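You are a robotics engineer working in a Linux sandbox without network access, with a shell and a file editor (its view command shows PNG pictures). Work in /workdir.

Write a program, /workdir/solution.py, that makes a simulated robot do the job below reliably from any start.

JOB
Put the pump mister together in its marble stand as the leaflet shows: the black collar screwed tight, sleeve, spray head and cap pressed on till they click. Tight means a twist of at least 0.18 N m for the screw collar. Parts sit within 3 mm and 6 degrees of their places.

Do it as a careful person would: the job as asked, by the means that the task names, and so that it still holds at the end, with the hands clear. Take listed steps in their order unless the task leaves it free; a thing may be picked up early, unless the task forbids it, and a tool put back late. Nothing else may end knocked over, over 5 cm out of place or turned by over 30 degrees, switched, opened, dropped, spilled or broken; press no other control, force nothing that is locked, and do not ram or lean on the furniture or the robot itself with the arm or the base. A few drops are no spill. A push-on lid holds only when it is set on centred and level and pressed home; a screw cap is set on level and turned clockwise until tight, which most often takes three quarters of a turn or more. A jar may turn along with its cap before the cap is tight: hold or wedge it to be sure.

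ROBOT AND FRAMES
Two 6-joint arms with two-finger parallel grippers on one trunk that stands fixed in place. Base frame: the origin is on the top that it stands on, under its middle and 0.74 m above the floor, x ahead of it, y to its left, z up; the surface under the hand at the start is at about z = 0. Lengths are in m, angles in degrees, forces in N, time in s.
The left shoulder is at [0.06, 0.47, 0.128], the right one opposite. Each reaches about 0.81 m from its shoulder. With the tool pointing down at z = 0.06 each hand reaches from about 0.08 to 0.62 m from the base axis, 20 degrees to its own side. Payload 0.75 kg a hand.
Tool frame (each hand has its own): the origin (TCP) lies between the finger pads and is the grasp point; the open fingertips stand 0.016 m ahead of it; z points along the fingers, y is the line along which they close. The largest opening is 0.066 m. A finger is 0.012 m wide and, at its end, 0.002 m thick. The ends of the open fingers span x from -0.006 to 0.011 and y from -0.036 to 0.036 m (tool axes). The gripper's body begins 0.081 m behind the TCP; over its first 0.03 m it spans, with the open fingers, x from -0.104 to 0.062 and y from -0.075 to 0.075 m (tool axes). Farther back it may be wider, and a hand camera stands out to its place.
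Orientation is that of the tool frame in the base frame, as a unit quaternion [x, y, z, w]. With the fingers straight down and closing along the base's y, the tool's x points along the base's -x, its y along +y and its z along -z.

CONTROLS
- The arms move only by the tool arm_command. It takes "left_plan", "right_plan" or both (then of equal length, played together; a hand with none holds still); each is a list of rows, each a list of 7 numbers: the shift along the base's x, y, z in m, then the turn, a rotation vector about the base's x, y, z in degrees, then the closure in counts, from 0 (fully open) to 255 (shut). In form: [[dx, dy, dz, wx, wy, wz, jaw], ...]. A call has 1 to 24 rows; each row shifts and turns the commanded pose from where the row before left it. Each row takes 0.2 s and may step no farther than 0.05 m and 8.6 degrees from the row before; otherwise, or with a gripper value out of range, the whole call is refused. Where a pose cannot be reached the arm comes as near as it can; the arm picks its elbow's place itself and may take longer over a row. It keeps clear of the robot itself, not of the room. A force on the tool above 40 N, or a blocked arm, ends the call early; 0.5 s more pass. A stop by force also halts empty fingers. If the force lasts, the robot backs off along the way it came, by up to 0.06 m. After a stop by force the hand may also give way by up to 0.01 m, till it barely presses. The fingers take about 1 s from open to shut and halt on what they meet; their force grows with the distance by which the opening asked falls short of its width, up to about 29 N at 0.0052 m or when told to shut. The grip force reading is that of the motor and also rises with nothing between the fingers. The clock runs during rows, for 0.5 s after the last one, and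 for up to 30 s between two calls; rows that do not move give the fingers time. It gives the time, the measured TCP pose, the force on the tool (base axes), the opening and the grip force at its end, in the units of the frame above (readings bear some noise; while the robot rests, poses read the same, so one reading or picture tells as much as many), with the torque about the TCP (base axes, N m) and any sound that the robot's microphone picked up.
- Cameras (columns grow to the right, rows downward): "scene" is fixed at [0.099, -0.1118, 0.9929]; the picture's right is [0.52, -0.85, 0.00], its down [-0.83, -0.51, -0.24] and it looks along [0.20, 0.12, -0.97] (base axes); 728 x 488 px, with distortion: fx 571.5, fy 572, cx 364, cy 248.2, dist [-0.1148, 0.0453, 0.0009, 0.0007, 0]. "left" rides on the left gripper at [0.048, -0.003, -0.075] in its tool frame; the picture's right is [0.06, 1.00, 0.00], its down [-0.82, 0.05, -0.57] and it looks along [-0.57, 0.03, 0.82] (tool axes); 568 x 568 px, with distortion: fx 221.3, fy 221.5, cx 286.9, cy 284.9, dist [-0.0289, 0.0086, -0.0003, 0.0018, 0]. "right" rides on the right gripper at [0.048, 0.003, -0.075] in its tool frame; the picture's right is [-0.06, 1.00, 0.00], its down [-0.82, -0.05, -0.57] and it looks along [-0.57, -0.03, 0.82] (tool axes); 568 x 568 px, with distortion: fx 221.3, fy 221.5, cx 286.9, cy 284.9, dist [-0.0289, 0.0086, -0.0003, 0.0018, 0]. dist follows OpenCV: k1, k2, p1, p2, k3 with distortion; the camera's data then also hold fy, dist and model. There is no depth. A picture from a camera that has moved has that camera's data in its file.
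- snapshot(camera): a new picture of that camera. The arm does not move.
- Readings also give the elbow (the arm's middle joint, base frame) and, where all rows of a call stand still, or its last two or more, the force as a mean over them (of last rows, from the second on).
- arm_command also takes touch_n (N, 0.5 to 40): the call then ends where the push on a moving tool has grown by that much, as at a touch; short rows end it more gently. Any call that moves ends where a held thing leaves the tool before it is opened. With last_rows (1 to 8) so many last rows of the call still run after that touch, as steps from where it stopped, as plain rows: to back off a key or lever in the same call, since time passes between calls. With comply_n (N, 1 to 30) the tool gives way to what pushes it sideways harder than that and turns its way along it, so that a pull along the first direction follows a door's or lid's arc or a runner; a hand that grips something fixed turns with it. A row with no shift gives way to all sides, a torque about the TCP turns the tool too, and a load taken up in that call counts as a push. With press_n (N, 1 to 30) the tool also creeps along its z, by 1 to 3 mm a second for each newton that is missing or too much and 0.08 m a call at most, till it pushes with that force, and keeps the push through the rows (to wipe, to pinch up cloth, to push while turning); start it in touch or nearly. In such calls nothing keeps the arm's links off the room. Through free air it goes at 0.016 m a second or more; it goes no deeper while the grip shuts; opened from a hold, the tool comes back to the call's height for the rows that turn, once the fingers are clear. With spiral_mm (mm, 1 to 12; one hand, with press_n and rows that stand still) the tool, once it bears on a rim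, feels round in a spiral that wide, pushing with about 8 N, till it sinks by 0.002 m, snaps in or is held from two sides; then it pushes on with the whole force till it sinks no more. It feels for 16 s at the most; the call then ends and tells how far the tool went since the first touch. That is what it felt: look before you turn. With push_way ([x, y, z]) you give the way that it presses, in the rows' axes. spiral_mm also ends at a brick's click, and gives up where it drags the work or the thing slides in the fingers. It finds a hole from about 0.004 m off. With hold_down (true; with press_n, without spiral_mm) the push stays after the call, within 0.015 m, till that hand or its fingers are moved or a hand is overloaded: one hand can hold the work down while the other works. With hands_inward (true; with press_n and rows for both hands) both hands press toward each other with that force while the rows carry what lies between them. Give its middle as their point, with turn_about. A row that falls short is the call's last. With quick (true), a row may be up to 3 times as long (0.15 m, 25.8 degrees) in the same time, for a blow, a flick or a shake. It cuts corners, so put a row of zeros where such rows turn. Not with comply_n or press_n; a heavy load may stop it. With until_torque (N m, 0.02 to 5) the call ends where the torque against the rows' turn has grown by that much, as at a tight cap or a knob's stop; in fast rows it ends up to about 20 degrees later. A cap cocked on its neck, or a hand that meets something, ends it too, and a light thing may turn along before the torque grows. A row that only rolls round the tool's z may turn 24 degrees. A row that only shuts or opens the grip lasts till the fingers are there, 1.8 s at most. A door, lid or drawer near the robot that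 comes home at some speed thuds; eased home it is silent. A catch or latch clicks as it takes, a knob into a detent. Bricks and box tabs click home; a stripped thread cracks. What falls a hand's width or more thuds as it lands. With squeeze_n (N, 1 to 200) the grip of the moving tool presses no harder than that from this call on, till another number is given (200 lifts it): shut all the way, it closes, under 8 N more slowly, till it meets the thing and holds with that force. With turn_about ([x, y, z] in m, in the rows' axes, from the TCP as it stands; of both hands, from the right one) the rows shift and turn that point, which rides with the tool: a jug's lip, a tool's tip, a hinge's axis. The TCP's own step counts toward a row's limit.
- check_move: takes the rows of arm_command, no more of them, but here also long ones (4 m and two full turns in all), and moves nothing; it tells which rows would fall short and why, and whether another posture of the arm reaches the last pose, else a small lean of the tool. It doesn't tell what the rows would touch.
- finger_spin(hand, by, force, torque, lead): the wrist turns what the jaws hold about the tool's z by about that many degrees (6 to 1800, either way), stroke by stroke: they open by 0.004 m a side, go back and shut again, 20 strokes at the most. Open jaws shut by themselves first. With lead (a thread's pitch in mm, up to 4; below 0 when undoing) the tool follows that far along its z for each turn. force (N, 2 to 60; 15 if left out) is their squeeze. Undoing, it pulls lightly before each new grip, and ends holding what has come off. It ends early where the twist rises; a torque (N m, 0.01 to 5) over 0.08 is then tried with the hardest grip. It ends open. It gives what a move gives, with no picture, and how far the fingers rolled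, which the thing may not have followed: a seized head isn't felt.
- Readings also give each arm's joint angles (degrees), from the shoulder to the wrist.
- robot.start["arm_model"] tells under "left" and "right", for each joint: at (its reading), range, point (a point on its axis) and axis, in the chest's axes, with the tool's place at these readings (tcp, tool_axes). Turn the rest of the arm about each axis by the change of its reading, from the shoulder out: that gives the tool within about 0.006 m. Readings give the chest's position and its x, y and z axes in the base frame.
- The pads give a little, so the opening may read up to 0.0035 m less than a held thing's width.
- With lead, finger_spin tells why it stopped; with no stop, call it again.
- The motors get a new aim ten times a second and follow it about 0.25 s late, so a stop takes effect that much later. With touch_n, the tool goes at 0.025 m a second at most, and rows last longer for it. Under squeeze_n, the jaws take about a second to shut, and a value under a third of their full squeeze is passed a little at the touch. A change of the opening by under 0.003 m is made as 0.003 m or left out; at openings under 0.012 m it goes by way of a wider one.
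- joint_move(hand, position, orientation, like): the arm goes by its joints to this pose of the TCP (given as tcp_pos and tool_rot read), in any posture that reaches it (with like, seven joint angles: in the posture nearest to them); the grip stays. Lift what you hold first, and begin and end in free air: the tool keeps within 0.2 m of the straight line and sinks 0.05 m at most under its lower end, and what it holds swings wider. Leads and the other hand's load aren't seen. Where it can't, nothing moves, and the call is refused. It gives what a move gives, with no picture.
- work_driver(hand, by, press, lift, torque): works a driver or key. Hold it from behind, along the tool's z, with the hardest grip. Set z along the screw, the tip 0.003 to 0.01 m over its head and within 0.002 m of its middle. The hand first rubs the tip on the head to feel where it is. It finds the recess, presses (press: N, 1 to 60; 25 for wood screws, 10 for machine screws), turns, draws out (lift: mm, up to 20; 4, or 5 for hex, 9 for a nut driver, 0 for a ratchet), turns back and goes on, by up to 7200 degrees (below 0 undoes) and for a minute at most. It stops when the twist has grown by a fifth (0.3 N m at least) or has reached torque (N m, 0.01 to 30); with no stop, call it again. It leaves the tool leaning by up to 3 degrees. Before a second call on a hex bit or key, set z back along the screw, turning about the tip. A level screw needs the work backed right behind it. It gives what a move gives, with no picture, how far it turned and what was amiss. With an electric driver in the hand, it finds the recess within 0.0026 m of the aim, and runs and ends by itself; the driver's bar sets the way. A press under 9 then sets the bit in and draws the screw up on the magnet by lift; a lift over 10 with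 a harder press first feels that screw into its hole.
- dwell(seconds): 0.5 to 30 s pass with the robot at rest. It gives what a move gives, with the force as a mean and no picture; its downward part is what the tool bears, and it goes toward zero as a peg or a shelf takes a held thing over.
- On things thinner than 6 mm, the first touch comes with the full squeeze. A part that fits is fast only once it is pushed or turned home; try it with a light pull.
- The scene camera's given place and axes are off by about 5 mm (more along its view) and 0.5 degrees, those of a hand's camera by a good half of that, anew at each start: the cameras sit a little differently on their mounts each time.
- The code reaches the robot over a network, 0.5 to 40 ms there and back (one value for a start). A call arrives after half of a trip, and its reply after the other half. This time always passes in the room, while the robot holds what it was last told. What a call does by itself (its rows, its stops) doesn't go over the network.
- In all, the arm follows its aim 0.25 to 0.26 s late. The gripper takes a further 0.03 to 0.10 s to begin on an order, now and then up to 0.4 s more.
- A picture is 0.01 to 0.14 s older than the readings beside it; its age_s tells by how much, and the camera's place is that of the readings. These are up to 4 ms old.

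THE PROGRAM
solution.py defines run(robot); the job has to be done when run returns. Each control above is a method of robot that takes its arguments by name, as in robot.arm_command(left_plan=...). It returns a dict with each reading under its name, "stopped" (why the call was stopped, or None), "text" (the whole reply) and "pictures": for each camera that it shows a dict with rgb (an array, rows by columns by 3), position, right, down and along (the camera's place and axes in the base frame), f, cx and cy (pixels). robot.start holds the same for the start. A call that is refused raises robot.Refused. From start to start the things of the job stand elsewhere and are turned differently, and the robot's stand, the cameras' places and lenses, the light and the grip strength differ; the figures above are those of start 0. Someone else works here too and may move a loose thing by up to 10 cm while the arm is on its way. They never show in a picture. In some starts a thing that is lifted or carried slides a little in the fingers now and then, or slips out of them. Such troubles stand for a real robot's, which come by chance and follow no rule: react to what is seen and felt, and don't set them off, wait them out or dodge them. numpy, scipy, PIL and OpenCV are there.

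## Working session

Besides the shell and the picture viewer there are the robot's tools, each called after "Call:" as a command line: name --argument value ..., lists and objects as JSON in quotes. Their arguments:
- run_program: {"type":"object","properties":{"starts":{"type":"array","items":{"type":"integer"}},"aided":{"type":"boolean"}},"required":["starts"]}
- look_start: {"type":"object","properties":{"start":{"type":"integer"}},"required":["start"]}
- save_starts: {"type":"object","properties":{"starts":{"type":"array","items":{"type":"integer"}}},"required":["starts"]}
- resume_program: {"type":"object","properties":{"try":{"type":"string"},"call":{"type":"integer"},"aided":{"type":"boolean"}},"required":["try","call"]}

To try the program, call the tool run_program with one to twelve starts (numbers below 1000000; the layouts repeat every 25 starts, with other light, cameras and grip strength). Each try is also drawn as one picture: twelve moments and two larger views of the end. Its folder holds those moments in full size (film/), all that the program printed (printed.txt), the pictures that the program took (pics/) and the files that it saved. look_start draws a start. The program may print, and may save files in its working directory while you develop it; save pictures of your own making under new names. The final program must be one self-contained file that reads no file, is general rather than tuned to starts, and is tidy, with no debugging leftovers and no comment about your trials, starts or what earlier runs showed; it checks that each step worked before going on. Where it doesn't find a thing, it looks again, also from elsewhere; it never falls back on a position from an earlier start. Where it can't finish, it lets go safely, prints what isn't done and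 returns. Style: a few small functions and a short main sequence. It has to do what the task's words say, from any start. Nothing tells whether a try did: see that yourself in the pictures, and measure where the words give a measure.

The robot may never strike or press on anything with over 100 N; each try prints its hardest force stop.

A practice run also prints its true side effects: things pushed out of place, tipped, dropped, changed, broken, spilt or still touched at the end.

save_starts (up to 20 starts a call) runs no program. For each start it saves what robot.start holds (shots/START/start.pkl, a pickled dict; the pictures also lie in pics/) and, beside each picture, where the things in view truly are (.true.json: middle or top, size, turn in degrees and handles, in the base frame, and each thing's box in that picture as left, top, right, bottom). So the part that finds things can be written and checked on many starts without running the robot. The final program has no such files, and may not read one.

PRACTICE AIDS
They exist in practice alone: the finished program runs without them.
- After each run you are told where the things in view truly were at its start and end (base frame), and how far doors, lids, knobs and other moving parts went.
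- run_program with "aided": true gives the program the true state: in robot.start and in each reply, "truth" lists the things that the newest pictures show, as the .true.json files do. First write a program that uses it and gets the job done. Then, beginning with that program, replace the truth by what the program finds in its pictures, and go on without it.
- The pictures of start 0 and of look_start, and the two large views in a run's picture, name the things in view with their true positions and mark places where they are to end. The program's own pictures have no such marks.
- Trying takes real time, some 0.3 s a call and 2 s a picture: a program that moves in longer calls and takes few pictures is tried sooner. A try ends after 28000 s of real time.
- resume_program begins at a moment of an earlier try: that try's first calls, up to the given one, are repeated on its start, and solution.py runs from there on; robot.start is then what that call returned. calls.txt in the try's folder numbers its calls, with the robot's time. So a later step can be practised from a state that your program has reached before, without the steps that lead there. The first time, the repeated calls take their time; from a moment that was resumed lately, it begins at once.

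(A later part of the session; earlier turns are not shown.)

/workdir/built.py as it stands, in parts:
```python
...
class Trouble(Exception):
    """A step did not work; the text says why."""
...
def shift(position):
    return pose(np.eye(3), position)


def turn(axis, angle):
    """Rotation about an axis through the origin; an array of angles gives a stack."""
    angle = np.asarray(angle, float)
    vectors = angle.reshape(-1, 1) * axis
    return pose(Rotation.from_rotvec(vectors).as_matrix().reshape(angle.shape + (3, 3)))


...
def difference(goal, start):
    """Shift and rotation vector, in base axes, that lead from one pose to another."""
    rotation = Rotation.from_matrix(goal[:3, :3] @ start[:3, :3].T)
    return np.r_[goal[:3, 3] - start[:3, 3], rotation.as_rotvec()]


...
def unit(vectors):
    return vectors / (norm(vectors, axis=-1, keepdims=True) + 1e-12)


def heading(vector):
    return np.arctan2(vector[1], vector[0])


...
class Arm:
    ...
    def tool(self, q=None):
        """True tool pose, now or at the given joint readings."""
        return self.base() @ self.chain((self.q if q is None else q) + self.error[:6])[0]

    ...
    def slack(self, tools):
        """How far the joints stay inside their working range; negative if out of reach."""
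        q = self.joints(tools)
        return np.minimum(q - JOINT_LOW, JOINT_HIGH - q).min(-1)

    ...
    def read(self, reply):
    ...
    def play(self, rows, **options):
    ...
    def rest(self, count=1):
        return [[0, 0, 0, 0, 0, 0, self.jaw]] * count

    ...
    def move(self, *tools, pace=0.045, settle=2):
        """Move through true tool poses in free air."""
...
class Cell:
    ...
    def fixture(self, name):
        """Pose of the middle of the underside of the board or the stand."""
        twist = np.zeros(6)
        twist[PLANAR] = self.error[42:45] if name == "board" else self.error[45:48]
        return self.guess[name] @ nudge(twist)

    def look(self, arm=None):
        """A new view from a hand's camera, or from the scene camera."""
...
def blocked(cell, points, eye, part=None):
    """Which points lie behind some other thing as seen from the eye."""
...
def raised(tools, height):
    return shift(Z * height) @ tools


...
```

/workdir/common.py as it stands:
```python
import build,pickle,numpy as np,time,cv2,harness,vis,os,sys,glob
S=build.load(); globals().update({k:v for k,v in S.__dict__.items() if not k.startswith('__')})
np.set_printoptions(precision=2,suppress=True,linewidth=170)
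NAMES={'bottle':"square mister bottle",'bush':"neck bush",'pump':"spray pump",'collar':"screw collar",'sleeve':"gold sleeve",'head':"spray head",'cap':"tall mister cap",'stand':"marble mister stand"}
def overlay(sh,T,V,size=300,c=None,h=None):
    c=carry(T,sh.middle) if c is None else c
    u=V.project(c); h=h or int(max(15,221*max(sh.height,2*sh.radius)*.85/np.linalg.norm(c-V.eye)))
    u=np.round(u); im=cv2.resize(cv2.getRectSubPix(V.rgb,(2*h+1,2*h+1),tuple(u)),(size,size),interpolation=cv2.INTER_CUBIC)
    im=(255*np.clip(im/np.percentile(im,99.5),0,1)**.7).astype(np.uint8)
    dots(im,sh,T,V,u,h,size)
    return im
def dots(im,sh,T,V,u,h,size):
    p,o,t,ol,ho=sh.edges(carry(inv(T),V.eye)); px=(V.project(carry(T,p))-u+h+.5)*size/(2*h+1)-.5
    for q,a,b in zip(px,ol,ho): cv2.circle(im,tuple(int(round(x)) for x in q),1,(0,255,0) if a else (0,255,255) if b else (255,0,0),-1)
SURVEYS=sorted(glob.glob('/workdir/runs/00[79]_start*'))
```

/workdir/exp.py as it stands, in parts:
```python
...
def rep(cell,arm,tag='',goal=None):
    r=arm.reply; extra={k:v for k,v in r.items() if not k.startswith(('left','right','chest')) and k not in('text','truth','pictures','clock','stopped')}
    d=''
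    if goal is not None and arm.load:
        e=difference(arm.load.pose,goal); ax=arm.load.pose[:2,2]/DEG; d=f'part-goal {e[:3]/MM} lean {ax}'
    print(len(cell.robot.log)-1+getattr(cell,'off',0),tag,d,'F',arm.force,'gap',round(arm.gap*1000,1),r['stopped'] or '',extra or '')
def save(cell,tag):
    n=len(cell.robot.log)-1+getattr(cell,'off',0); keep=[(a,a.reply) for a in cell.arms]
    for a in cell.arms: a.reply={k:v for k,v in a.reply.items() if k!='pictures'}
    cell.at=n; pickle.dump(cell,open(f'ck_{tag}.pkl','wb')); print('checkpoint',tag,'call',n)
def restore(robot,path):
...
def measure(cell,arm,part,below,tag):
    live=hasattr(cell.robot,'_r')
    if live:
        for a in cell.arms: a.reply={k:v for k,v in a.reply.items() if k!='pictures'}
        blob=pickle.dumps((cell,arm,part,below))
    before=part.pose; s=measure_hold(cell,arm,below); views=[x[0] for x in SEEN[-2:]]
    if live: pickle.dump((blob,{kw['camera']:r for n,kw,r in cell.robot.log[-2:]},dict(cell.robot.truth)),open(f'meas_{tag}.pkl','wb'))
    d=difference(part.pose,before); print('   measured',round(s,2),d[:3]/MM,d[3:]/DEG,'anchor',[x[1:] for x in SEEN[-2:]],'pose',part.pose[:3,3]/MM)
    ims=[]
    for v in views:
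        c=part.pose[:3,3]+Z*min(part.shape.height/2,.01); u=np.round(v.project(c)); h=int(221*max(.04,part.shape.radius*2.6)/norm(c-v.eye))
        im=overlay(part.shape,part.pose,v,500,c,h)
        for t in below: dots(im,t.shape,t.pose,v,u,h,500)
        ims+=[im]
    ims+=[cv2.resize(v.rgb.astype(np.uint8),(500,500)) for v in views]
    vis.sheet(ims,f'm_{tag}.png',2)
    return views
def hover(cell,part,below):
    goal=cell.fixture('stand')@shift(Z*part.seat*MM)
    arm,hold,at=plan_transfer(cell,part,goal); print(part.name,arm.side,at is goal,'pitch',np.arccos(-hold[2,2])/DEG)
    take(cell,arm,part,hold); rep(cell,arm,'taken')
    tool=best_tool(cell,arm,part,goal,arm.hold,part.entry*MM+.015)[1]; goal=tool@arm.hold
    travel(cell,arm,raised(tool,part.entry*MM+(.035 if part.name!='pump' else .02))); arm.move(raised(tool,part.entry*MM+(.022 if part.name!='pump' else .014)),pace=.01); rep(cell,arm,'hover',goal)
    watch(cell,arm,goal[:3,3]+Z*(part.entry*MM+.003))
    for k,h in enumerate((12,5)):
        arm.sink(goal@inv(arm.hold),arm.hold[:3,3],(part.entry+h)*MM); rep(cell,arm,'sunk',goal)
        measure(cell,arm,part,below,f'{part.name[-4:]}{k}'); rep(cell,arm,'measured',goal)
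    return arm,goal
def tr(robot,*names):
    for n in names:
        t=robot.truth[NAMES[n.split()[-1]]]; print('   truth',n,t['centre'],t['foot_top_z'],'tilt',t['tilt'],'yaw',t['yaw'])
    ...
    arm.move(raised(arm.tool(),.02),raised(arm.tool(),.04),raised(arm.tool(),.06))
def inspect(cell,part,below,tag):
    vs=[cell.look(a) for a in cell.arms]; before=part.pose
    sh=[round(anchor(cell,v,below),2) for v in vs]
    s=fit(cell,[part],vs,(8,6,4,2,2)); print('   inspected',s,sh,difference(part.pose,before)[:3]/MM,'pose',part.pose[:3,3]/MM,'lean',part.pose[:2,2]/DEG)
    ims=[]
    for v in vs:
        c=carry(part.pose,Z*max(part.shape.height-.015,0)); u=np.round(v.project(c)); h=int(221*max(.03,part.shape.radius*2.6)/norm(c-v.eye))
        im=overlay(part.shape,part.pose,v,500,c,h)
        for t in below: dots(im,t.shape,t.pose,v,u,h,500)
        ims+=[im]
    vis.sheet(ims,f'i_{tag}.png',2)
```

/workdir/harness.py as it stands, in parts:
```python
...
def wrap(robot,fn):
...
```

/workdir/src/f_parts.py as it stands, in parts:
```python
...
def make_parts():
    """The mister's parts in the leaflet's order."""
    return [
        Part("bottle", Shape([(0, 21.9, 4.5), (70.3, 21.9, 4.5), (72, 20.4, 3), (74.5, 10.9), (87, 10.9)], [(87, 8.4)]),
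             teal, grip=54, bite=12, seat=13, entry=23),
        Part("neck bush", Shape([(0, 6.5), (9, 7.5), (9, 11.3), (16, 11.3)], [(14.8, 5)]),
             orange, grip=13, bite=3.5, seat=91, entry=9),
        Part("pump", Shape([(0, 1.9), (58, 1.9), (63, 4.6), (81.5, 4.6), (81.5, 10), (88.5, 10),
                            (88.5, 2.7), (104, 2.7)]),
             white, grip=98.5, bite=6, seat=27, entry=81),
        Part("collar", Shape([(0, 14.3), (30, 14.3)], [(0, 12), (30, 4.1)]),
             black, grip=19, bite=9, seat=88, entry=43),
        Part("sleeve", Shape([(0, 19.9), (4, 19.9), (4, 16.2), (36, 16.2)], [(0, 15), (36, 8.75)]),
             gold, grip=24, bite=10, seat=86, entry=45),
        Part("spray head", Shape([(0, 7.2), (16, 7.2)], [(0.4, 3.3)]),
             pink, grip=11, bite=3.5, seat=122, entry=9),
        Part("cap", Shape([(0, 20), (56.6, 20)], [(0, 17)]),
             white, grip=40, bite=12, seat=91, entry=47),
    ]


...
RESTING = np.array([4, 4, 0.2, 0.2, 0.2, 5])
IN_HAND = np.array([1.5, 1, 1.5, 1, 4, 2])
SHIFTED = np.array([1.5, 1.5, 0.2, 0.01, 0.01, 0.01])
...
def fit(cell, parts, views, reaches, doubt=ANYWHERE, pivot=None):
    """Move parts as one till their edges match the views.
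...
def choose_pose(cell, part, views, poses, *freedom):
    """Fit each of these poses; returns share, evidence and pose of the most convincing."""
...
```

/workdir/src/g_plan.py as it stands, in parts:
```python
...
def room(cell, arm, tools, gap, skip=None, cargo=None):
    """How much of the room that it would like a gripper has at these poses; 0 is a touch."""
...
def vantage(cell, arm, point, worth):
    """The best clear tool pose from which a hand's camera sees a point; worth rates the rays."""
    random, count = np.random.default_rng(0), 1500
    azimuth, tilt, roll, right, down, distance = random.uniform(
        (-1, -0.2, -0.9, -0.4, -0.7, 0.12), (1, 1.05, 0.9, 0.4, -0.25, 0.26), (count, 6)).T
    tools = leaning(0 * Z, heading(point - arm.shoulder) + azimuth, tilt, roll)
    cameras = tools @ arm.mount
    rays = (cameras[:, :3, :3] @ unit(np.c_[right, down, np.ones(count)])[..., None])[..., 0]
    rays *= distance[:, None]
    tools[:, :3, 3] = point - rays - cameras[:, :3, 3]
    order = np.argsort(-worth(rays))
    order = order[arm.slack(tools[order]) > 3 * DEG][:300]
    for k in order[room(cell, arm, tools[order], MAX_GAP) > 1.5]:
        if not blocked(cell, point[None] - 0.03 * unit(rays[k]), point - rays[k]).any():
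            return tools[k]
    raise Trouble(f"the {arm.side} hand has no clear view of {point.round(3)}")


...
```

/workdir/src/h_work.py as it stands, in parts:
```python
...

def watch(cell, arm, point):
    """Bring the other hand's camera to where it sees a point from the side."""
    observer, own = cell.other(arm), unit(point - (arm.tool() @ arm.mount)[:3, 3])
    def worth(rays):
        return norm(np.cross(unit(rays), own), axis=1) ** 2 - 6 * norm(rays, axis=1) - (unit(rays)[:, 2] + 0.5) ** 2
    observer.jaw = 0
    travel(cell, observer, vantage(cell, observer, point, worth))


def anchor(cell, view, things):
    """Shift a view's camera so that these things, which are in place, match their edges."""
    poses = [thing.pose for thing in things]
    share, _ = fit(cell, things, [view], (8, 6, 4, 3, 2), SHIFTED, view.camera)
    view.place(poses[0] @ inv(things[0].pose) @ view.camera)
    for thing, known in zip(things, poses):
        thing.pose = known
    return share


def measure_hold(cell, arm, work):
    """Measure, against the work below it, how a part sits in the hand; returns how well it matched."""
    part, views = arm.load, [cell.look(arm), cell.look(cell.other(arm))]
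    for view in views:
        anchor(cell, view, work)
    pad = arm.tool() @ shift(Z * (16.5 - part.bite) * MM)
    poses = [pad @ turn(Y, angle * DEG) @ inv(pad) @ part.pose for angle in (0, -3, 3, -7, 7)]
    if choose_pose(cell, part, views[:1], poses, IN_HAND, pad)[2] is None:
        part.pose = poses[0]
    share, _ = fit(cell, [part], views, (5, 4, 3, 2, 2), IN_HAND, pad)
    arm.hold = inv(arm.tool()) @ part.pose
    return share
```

```bash
cd /workdir; cat runs/016_start5/dev.txt;  python3 -c "
import cv2,numpy as np
cv2.imwrite('v/a.png',np.r_[cv2.imread('runs/016_start5/m_llar1.png')[:500],cv2.imread('runs/016_start5/m_c4.png')[:500]])"
```

```text
collar right True pitch 0.0
209 taken  F [ 0.5 -0.9 -5.7] gap 28.2  
211 hover part-goal [ 2.07 -1.75 61.99] lean [0.11 0.18] F [ 9.2 13.   3.2] gap 28.2  
Traceback (most recent call last):
  File "/workdir/harness.py", line 41, in wrap
    try: fn(p)
         ~~^^^
  File "solution.py", line 8, in main
    arm,goal=hover(cell,part,below); save(cell,'hover'); tr(robot,'collar','bottle')
             ~~~~~^^^^^^^^^^^^^^^^^
  File "/workdir/exp.py", line 59, in hover
    watch(cell,arm,goal[:3,3]+Z*(part.entry*MM+.003))
    ~~~~~^^^^^^^^^^^^^^^^^^^^^^^^^^^^^^^^^^^^^^^^^^^^
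  File "/workdir/built.py", line 1069, in watch
    travel(cell, observer, vantage(cell, observer, point, worth))
                           ~~~~~~~^^^^^^^^^^^^^^^^^^^^^^^^^^^^^^
  File "/workdir/built.py", line 962, in vantage
    raise Trouble(f"the {arm.side} hand has no clear view of {point.round(3)}")
sol.Trouble: the left hand has no clear view of [ 0.34 -0.06  0.15]
calls 16 real 21[ WARN:0@0.007] global loadsave.cpp:275 findDecoder imread_('runs/016_start5/m_llar1.png'): can't open/read file: check file path/integrity
Traceback (most recent call last):
  File "<string>", line 3, in <module>
    cv2.imwrite('v/a.png',np.r_[cv2.imread('runs/016_start5/m_llar1.png')[:500],cv2.imread('runs/016_start5/m_c4.png')[:500]])
                                ~~~~~~~~~~~~~~~~~~~~~~~~~~~~~~~~~~~~~~~~~^^^^^^
TypeError: 'NoneType' object is not subscriptable
```

View /workdir/v/a.png

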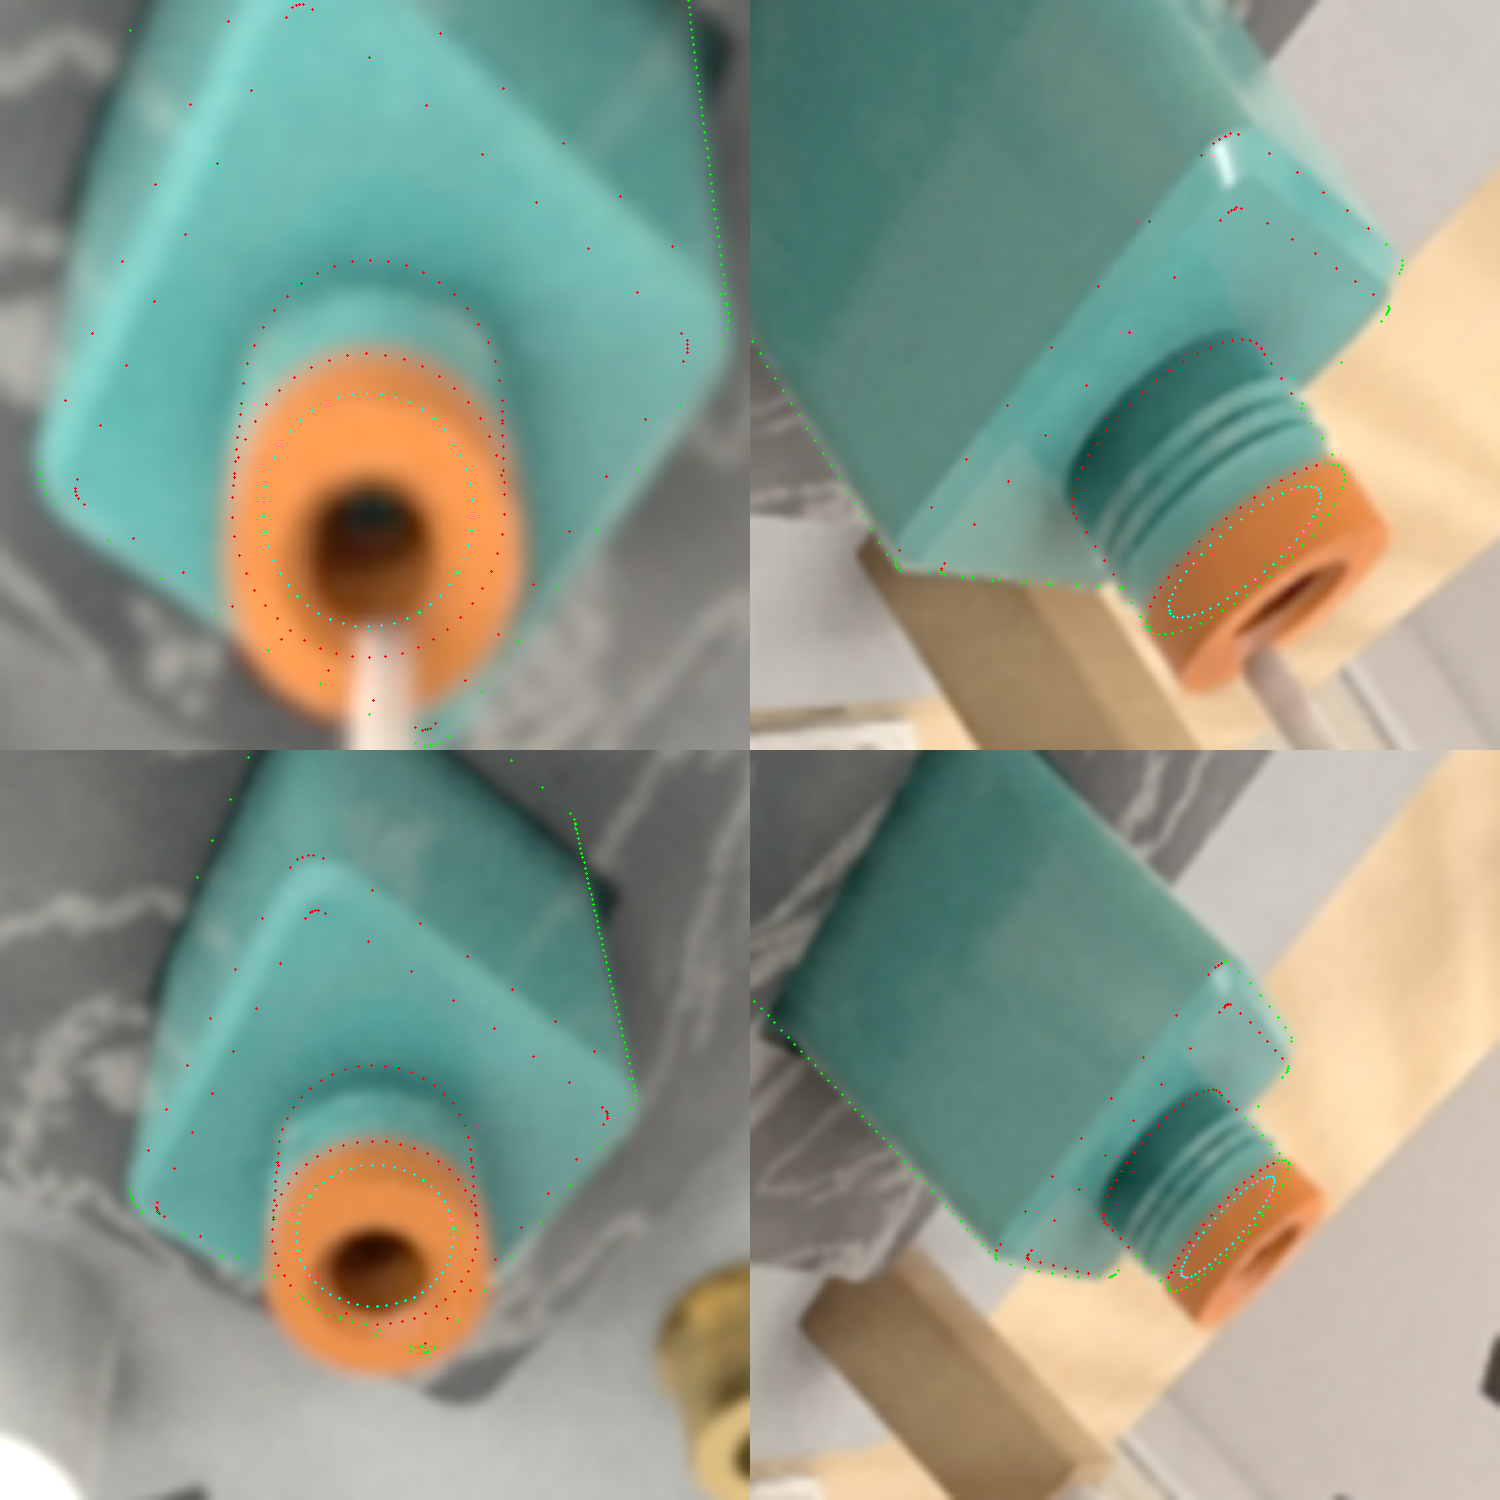

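```bash
cd /workdir; python3 - <<'E'
s=open('src/g_plan.py').read()
a=s.index("    order = order[arm.slack(tools[order]) > 3 * DEG][:300]"); b=s.index('    raise Trouble(f"the {arm.side} hand has no clear view')
s=s[:a]+'''    for batch in np.array_split(order[arm.slack(tools[order]) > 3 * DEG], 20):
        for k in batch[room(cell, arm, tools[batch], MAX_GAP) > 1.5]:
            if not blocked(cell, point[None] - 0.03 * unit(rays[k]), point - rays[k]).any():
                return tools[k]
'''+s[b:]
s=s.replace("np.random.default_rng(0), 1500","np.random.default_rng(0), 4000")
open('src/g_plan.py','w').write(s)
s=open('exp.py').read()
s=s.replace("(.035 if part.name!='pump' else .02)",".025").replace("(.022 if part.name!='pump' else .014)",".014").replace("enumerate((12,5))","enumerate((8,3))")
open('exp.py','w').write(s)
E
```

```text
(no output)
```

Call:
resume_program --try "015_start5" --call 196 --aided true

```text
start 5: the program ran to its end; ended at 336 s after 47 calls; force stops 0; side effects: mister collar is still touched; mister collar does not stay where it was left; picture: runs/017_start5/film.png
truly, at the start (base frame, m): square mister bottle middle [0.21, 0.079, 0.056], turned -145.0 degrees; neck bush middle [0.415, 0.145, 0.02], turned -156.0 degrees; spray pump middle [0.425, 0.065, 0.07], turned 90.0 degrees; screw collar middle [0.433, -0.341, 0.015], turned 27.0 degrees; gold sleeve middle [0.457, -0.094, 0.03], turned 138.0 degrees; spray head middle [0.291, -0.321, 0.008], turned -127.0 degrees; tall mister cap middle [0.323, -0.172, 0.041], turned -153.0 degrees; marble mister stand middle [0.34, -0.06, 0.03], turned -90.0 degrees; mister work board middle [0.35, -0.06, 0.049], turned -90.0 degrees; mister leaflet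 middle [0.61, -0.06, 0.133], turned -90.0 degrees; black sock tray middle [0.285, -0.525, 0.018], turned -90.0 degrees
truly, at the end (base frame, m): square mister bottle middle [0.341, -0.061, 0.068], turned -180.0 degrees; neck bush middle [0.34, -0.061, 0.111], turned -179.0 degrees; screw collar middle [0.341, -0.059, 0.133], turned 64.0 degrees; gold sleeve middle [0.457, -0.094, 0.03], turned 138.0 degrees; spray head middle [0.291, -0.321, 0.008], turned -127.0 degrees; tall mister cap middle [0.323, -0.172, 0.041], turned -153.0 degrees; marble mister stand middle [0.34, -0.06, 0.03], turned -90.0 degrees; mister work board middle [0.35, -0.06, 0.049], turned -90.0 degrees; mister leaflet middle [0.61, -0.06, 0.133], turned -90.0 degrees
```

```bash
cd /workdir; cat runs/017_start5/dev.txt;  python3 -c "
import cv2,numpy as np
cv2.imwrite('v/a.png',np.r_[cv2.imread('runs/017_start5/m_llar1.png')[:500],cv2.imread('runs/017_start5/m_c4.png')[:500]])"
```

```text
collar right True pitch 0.0
210 taken  F [-1.  -0.3 -5.2] gap 28.2  
212 hover part-goal [ 0.67 -0.26 53.52] lean [0.28 0.4 ] F [ 7.6 12.6  3.4] gap 28.2  
216 sunk part-goal [ 0.1  -0.75 50.21] lean [0.18 0.35] F [ 8.7 13.4  2.9] gap 28.2  
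   measured 0.74 [-1.58  0.29  0.7 ] [-1.75  1.31 -0.03] anchor [(0.73, array([-1.16,  0.36, -0.22])), (0.71, array([-0.32, -0.6 , -3.83]))] pose [337.79 -60.32 150.91]
218 measured part-goal [-1.48 -0.47 50.91] lean [1.49 2.1 ] F [ 8.7 13.4  2.9] gap 28.2  
221 sunk part-goal [-1.24 -0.09 45.65] lean [0.38 0.25] F [ 7.1 11.1  3.2] gap 28.2  
   measured 0.74 [-0.04 -0.13  0.53] [-0.08 -0.2   0.09] anchor [(0.74, array([-0.97,  0.35, -0.17])), (0.68, array([-0.43, -0.73, -3.64]))] pose [338.   -60.07 146.17]
223 measured part-goal [-1.27 -0.21 46.17] lean [0.18 0.33] F [ 7.1 11.1  3.2] gap 28.2  
checkpoint hover call 223
   truth collar [0.34, -0.061, 0.16] [0.145, 0.176] tilt 2 yaw 64.0
   truth bottle [0.341, -0.061, 0.069] [0.025, 0.112] tilt 0 yaw 180.0
228 sunk part-goal [-0.02 -1.38 20.84] lean [-0.17  0.02] F [ 7.3 10.5  2.3] gap 28.2  
   measured 0.75 [-0.05 -0.21  0.18] [0.11 0.1  0.03] anchor [(0.77, array([-0.92,  0.27, -0.21])), (0.59, array([-0.22, -0.35, -1.38]))] pose [339.21 -61.43 121.02]
   truth collar [0.341, -0.062, 0.135] [0.119, 0.15] tilt 2 yaw 64.0
231 down part-goal [-0.21 -1.06 21.21] lean [-0.18 -0.14] F [2.4 3.6 0.6] gap 28.2  
232 down part-goal [-0.68 -1.45 21.83] lean [-0.02  0.07] F [-3.7 -5.7 -2.5] gap 28.2  
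233 down part-goal [-0.45 -1.08 22.02] lean [-0.07 -0.09] F [-2.7 -5.3 -0.5] gap 28.2  
234 down part-goal [-0.11 -0.66 21.41] lean [-0.18 -0.14] F [-3.8 -7.  -0.7] gap 28.2  
235 down part-goal [ 0.59  0.59 21.28] lean [-0.38 -0.5 ] F [-1.7 -3.7  1.3] gap 28.2  
236 down part-goal [ 0.78  1.74 20.59] lean [-0.32 -0.6 ] F [-4.4 -8.5  1.8] gap 28.2  
237 down part-goal [ 0.92  1.96 20.48] lean [-0.43 -0.65] F [0.  0.6 8.3] gap 28.2  
238 down part-goal [ 0.82  1.96 20.08] lean [-0.43 -0.65] F [3.2 3.3 7.9] gap 28.2  
239 down part-goal [ 0.78  1.54 19.76] lean [-0.58 -0.86] F [ 5.6  8.5 12.4] gap 28.2  
   measured 0.73 [-0.07 -0.45  0.7 ] [-1.76  1.19 -0.06] anchor [(0.75, array([-0.68,  0.7 ,  0.13])), (0.62, array([-0.09, -0.17, -1.24]))] pose [339.99 -58.76 120.47]
   truth collar [0.342, -0.059, 0.134] [0.119, 0.149] tilt 1 yaw 64.0
   truth bottle [0.341, -0.061, 0.068] [0.025, 0.112] tilt 0 yaw -180.0
checkpoint down call 243
calls 48 real 64
```

View /workdir/v/a.png

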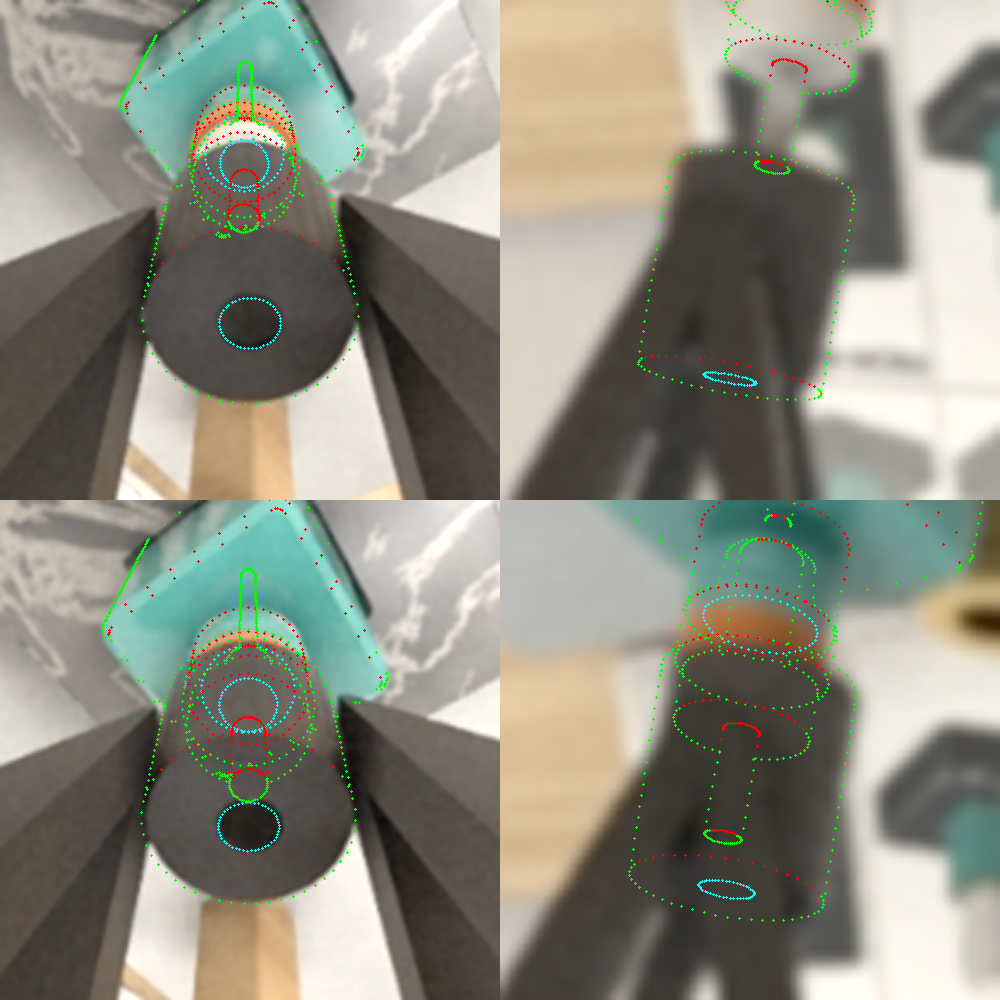

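```bash
cd /workdir; cat > solution.py <<'E'
import sys; sys.path.insert(0,'/workdir')
from exp import *
def main(robot):
    cell,parts=restore(robot,'/workdir/runs/017_start5/ck_down.pkl')
    part=parts[3]; below=parts[:3]; arm=cell.right
    goal=cell.fixture('stand')@shift(Z*part.seat*MM); goal=goal@turn(Z,heading((inv(goal)@part.pose)[:3,0]))
    rep(cell,arm,'start',goal)
    arm.play(arm.rest(3),press_n=8,spiral_mm=4,push_way=[0,0,-1]); rep(cell,arm,'spiral',goal); print(arm.reply['text'])
    cell.look(arm); tr(robot,'collar','bottle')
    arm.play(arm.rest(3)); rep(cell,arm,'rest',goal)
    save(cell,'in')
    r=robot.finger_spin(hand='right',by=720,force=25,torque=.25,lead=3); arm.read(r); rep(cell,arm,'spin',goal); print(r['text'])
    cell.look(arm); tr(robot,'collar','bottle')
    save(cell,'spun')
def run(robot): harness.wrap(robot,main)
E
```

```text
(no output)
```

Call:
resume_program --try "017_start5" --call 243 --aided true

```text
start 5: the program ran to its end; ended at 411 s after 5 calls; force stops 0; side effects: none; picture: runs/018_start5/film.png
truly, at the start (base frame, m): square mister bottle middle [0.21, 0.079, 0.056], turned -145.0 degrees; neck bush middle [0.415, 0.145, 0.02], turned -156.0 degrees; spray pump middle [0.425, 0.065, 0.07], turned 90.0 degrees; screw collar middle [0.433, -0.341, 0.015], turned 27.0 degrees; gold sleeve middle [0.457, -0.094, 0.03], turned 138.0 degrees; spray head middle [0.291, -0.321, 0.008], turned -127.0 degrees; tall mister cap middle [0.323, -0.172, 0.041], turned -153.0 degrees; marble mister stand middle [0.34, -0.06, 0.03], turned -90.0 degrees; mister work board middle [0.35, -0.06, 0.049], turned -90.0 degrees; mister leaflet middle [0.61, -0.06, 0.133], turned -90.0 degrees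; black sock tray middle [0.285, -0.525, 0.018], turned -90.0 degrees
truly, at the end (base frame, m): square mister bottle middle [0.34, -0.06, 0.069], turned 179.0 degrees; neck bush middle [0.34, -0.06, 0.111], turned 180.0 degrees; spray pump middle [0.341, -0.06, 0.091], turned 83.0 degrees; screw collar middle [0.34, -0.06, 0.12], turned 155.0 degrees; gold sleeve middle [0.457, -0.094, 0.03], turned 138.0 degrees; spray head middle [0.291, -0.321, 0.008], turned -127.0 degrees; tall mister cap middle [0.323, -0.172, 0.041], turned -153.0 degrees; marble mister stand middle [0.34, -0.06, 0.03], turned -90.0 degrees; mister work board middle [0.35, -0.06, 0.049], turned -90.0 degrees; mister leaflet middle [0.61, -0.06, 0.133], turned -90.0 degrees
```

```bash
cd /workdir; cat runs/018_start5/dev.txt | cut -c1-700
```

```text
243 start part-goal [ 0.71  1.09 20.47] lean [0.61 0.9 ] F [ 5.6  8.5 12.4] gap 28.2  
244 spiral part-goal [-1.37 -0.69  8.39] lean [0.7  1.21] F [0.1 0.4 2. ] gap 28.0 stopped in row 3 (right hand): it sank and bears again, or is held from two sides; the commanded pose is now the measured one {'the right tool went since the first touch': [-0.0014, -0.0009, -0.0115], 'stopped in row 3 (right hand)': 'it sank and bears again, or is held from two sides; the commanded pose is now the measured one'}
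clock: 341.2
left_tcp_pos: [0.1653, 0.3295, 0.2297]
left_tool_rot: [0.444, 0.896, -0.018, -0.011]
left_ft_force: [-0.9, -0.2, -1.2]
left_mean force: [2.48, -3.04, 1.73]
left_ft_torque: [-0.1, -0.12, 0.01]
left_finger_gap: 0.066
left_finger_force: 0.1
left_joint angles: [50.4, -34.9, 0.0, 120.9, 2.4, 94.4, -2.3]
left_elbow: [-0.018, 0.565, 0.408]
right_tcp_pos: [0.338, -0.0572, 0.1311]
right_tool_rot: [-0.46, 0.887, 0.013, 0.033]
right_ft_force: [0.1, 0.4, 2.0]
right_mean force: [3.12, 4.74, 10.07]
right_ft_torque: [-0.05, 0.01, -0.01]
right_finger_gap: 0.028
right_finger_force: 30.8
right_joint angles: [56.2, 26.3, 0.0, 71.4, -0.5, 78.2, 1.5]
right_elbow: [0.1629, -0.3151, 0.371]
right joints allow a turn about the tool's z of: [170.0, -170.0]
the right tool went since the first touch: [-0.0014, -0.0009, -0.0115]
chest position: [-0.0, -0.0002, 0.128]
chest axes: [[1.0, 0.0, 0.0], [0.0, 1.0, 0.0], [0.0, 0.0, 1.0]]
stopped in row 3 (right hand): it sank and bears again, or is held from two sides; the commanded pose is now the measured one
   truth collar [0.34, -0.06, 0.122] [0.107, 0.137] tilt 0 yaw 65.0
   truth bottle [0.34, -0.06, 0.069] [0.025, 0.112] tilt 0 yaw -180.0
246 rest part-goal [-1.37 -0.68  8.49] lean [0.71 1.21] F [0.7 0.6 0.9] gap 28.0  
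checkpoint in call 246
247 spin part-goal [ 2.1  -1.16  0.18] lean [-1.   -6.52] F [-1.7 -1.3  2.3] gap 66.0  {'fingers rolled': 273.0, 'strokes': 5}
clock: 410.8
left_tcp_pos: [0.165, 0.3295, 0.2301]
left_tool_rot: [0.445, 0.895, -0.019, -0.011]
left_ft_force: [0.6, -0.3, 0.6]
left_mean force: [0.05, 0.11, -0.05]
left_ft_torque: [0.01, -0.03, -0.01]
left_finger_gap: 0.066
left_finger_force: 0.0
left_joint angles: [50.3, -34.9, 0.0, 120.8, 2.5, 94.5, -2.3]
left_elbow: [-0.0189, 0.5651, 0.408]
right_tcp_pos: [0.339, -0.0594, 0.1227]
right_tool_rot: [0.731, 0.681, 0.029, -0.008]
right_ft_force: [-1.7, -1.3, 2.3]
right_mean force: [-1.24, -1.7, 1.44]
right_ft_torque: [-0.08, -0.04, 0.04]
right_finger_gap: 0.066
right_finger_force: 0.1
right_joint angles: [55.8, 26.7, 0.0, 72.4, 0.2, 77.4, 149.7]
right_elbow: [0.1659, -0.3151, 0.3691]
chest position: [-0.0, -0.0002, 0.128]
chest axes: [[1.0, 0.0, 0.0], [0.0, 1.0, 0.0], [0.0, 0.0, 1.0]]
fingers rolled: 273.0
strokes: 5
   truth collar [0.34, -0.06, 0.12] [0.105, 0.135] tilt 0 yaw 155.0
   truth bottle [0.34, -0.06, 0.069] [0.025, 0.112] tilt 0 yaw 179.0
checkpoint spun call 248
calls 6 real 60
```

```bash
cd /workdir; python3 - <<'E'
s=open('src/f_parts.py').read()
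s=s.replace("black, grip=19, bite=9, seat=88, entry=43","black, grip=21, bite=9, seat=93, entry=38")
s=s.replace("gold, grip=24, bite=10, seat=86, entry=45","gold, grip=24, bite=10, seat=89, entry=42")
s=s.replace("IN_HAND = np.array([1.5, 1, 1.5, 1, 4, 2])","IN_HAND = np.array([0.7, 0.5, 0.7, 0.2, 0.7, 0.5])")
open('src/f_parts.py','w').write(s)
s=open('src/h_work.py').read()
s=s[:s.index("def watch(")]+s[s.index("def anchor("):s.index("def measure_hold(")]+'''def measure_hold(cell, arm, work):
    """Measure, against the work below it, how a part sits in the hand; returns how well it matched."""
    part, view = arm.load, cell.look(arm)
    anchor(cell, view, work)
    pad = arm.tool() @ shift(Z * (16.5 - part.bite) * MM)
    poses = [pad @ turn(Y, angle * DEG) @ inv(pad) @ part.pose for angle in (0, -3, 3)]
    share, _, found = choose_pose(cell, part, [view], poses, IN_HAND, pad)
    part.pose = poses[0] if found is None else found
    arm.hold = inv(arm.tool()) @ part.pose
    return share
'''
open('src/h_work.py','w').write(s)
s=open('exp.py').read()
s=s.replace("SEEN[-2:]","SEEN[-1:]").replace("cell.robot.log[-2:]","cell.robot.log[-1:]").replace("    watch(cell,arm,goal[:3,3]+Z*(part.entry*MM+.003))\n","")
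s=s.replace("vs=[cell.look(a) for a in cell.arms]; before=part.pose","vs=[cell.look(arm)]; before=part.pose").replace("def inspect(cell,part,below,tag):","def inspect(cell,arm,part,below,tag):")
s=s.replace("s=fit(cell,[part],vs,(8,6,4,2,2));","s=fit(cell,[part],vs,(8,6,4,2,2),np.array([.2,.2,4,.2,.2,.1]));")
s=s.replace("d=f'part-goal","d=f'pg").replace("extra or '')","{k[:22]:v for k,v in extra.items() if not k.startswith('stopped')} or '')").replace("r['stopped'] or ''","(r['stopped'] or '')[:110]")
open('exp.py','w').write(s)
E
cat > solution.py <<'E'
import sys; sys.path.insert(0,'/workdir')
from exp import *
def main(robot):
    cell,parts=restore(robot,'/workdir/runs/018_start5/ck_spun.pkl')
    part=parts[3]; below=parts[:3]; arm=cell.right; arm.load=None
    for k in range(2):
        r=robot.finger_spin(hand='right',by=720,force=25,torque=.25,lead=3); arm.read(r); rep(cell,arm,'spin'); print(r['text'][-260:],r['clock'],r['right_tcp_pos'],r['right_joint angles'])
        cell.look(arm); tr(robot,'collar','bottle')
    arm.jaw=0; arm.command=arm.q+arm.sag(arm.q); part.pose=cell.fixture('stand')@shift(Z*93*MM)
    t=raised(arm.tool(),.05); arm.move(raised(arm.tool(),.02),t); print('after lift',difference(arm.tool(),t)/MM)
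    inspect(cell,arm,part,below,'collar'); part.pose=cell.fixture('stand')@shift(Z*93*MM); save(cell,'collar')
    part=parts[4]; below=parts[:4]
    arm,goal=hover(cell,part,below); save(cell,'hover'); tr(robot,'sleeve','collar')
    arm.play(arm.rest(2),press_n=5,push_way=[0,0,-1]); rep(cell,arm,'press',goal); print(arm.reply['text'][-300:],arm.reply['clock'])
    cell.look(arm); tr(robot,'sleeve'); save(cell,'press')
def run(robot): harness.wrap(robot,main)
E
```

```text
(no output)
```

Call:
resume_program --try "018_start5" --call 248 --aided true

```text
start 5: the program ran to its end; ended at 587 s after 36 calls; force stops 0; side effects: mister sleeve is still touched; picture: runs/019_start5/film.png
truly, at the start (base frame, m): square mister bottle middle [0.21, 0.079, 0.056], turned -145.0 degrees; neck bush middle [0.415, 0.145, 0.02], turned -156.0 degrees; spray pump middle [0.425, 0.065, 0.07], turned 90.0 degrees; screw collar middle [0.433, -0.341, 0.015], turned 27.0 degrees; gold sleeve middle [0.457, -0.094, 0.03], turned 138.0 degrees; spray head middle [0.291, -0.321, 0.008], turned -127.0 degrees; tall mister cap middle [0.323, -0.172, 0.041], turned -153.0 degrees; marble mister stand middle [0.34, -0.06, 0.03], turned -90.0 degrees; mister work board middle [0.35, -0.06, 0.049], turned -90.0 degrees; mister leaflet middle [0.61, -0.06, 0.133], turned -90.0 degrees; black sock tray middle [0.285, -0.525, 0.018], turned -90.0 degrees
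truly, at the end (base frame, m): square mister bottle middle [0.34, -0.061, 0.069], turned 180.0 degrees; neck bush middle [0.34, -0.06, 0.111], turned -180.0 degrees; screw collar middle [0.34, -0.061, 0.118], turned -161.0 degrees; gold sleeve middle [0.34, -0.062, 0.158], turned 135.0 degrees; tall mister cap middle [0.323, -0.172, 0.041], turned -153.0 degrees; marble mister stand middle [0.34, -0.06, 0.03], turned -90.0 degrees; mister work board middle [0.35, -0.06, 0.049], turned -90.0 degrees; mister leaflet middle [0.61, -0.06, 0.133], turned -90.0 degrees
```

```bash
cd /workdir; cat runs/019_start5/dev.txt | cut -c1-400
```

```text
249 spin  F [-1.  -1.3  1.1] gap 65.6  {'fingers rolled': 159.0, 'strokes': 4}
6
right_finger_force: 0.0
right_joint angles: [55.4, 28.3, 0.0, 71.1, 1.2, 77.8, 171.8]
right_elbow: [0.17, -0.3101, 0.3639]
chest position: [-0.0, -0.0002, 0.128]
chest axes: [[1.0, 0.0, 0.0], [0.0, 1.0, 0.0], [0.0, 0.0, 1.0]]
fingers rolled: 159.0
strokes: 4 481.1 [0.3409, -0.0561, 0.1155] [55.4, 28.3, 0.0, 71.1, 1.2, 77.8, 171.8]
   truth collar [0.34, -0.06, 0.119] [0.104, 0.134] tilt 0 yaw 0.0
   truth bottle [0.34, -0.06, 0.069] [0.025, 0.112] tilt 0 yaw 180.0
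251 spin  F [1.2 2.7 2.4] gap 65.6  {'fingers rolled': 161.0, 'strokes': 3}

right_finger_force: 0.1
right_joint angles: [54.9, 29.3, 0.0, 69.3, 1.7, 79.5, 175.4]
right_elbow: [0.1741, -0.307, 0.3599]
chest position: [-0.0, -0.0002, 0.128]
chest axes: [[1.0, 0.0, 0.0], [0.0, 1.0, 0.0], [0.0, 0.0, 1.0]]
fingers rolled: 161.0
strokes: 3 546.5 [0.3436, -0.0558, 0.116] [54.9, 29.3, 0.0, 69.3, 1.7, 79.5, 175.4]
   truth collar [0.34, -0.061, 0.118] [0.103, 0.133] tilt 0 yaw -161.0
   truth bottle [0.34, -0.061, 0.069] [0.025, 0.112] tilt 0 yaw 180.0
after lift [  0.29  -2.28 -18.12 -21.15  13.4    1.31]
   inspected (np.float64(0.7549633375082664), np.float64(37.750163922809236)) [np.float64(0.68)] [ 0.05  0.03 -3.19] pose [339.33 -59.82 101.81] lean [-0.02 -0.02]
checkpoint collar call 254
sleeve right True pitch 0.0
265 taken  F [-0.5  0.6 -5.1] gap 32.4  
267 hover pg [-0.74 -0.51 56.52] lean [ 0.01 -0.07] F [ 8.4 12.6  3. ] gap 32.4  
271 sunk pg [-0.9   0.39 49.41] lean [-0.09 -0.12] F [ 7.6 10.1  4.1] gap 32.4  
   measured 0.67 [-0.48 -0.29  1.25] [ 0.14 -0.06 -0.01] anchor [(0.63, array([0.09, 0.14, 0.13]))] pose [337.9  -59.75 151.65]
272 measured pg [-1.38  0.1  50.65] lean [-0.15 -0.26] F [ 7.6 10.1  4.1] gap 32.4  
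281 sunk pg [ 0.39 -2.   42.74] lean [0.21 0.3 ] F [-3.  -6.  -1.8] gap 32.4  
   measured 0.7 [1.07 0.07 1.13] [-0.24  0.13  0.05] anchor [(0.73, array([1.58, 0.4 , 0.78]))] pose [340.74 -61.78 144.86]
282 measured pg [ 1.47 -1.93 43.86] lean [0.34 0.54] F [-3.  -6.  -1.8] gap 32.4  
checkpoint hover call 282
   truth sleeve [0.34, -0.062, 0.16] [0.142, 0.178] tilt 0 yaw 135.0
   truth collar [0.34, -0.061, 0.118] [0.103, 0.133] tilt 0 yaw -161.0
283 press pg [ 1.79 -1.06 41.54] lean [0.29 0.39] F [0.8 0.7 4. ] gap 32.4  
 0.0324
right_finger_force: 31.5
right_joint angles: [56.1, 29.0, 0.0, 59.7, -0.5, 90.2, 0.9]
right_elbow: [0.1702, -0.3059, 0.3608]
right joints allow a turn about the tool's z of: [170.0, -170.0]
chest position: [-0.0, -0.0002, 0.128]
chest axes: [[1.0, 0.0, 0.0], [0.0, 1.0, 0.0], [0.0, 0.0, 1.0]] 587.3
   truth sleeve [0.34, -0.062, 0.158] [0.14, 0.176] tilt 0 yaw 135.0
checkpoint press call 284
calls 37 real 145
```

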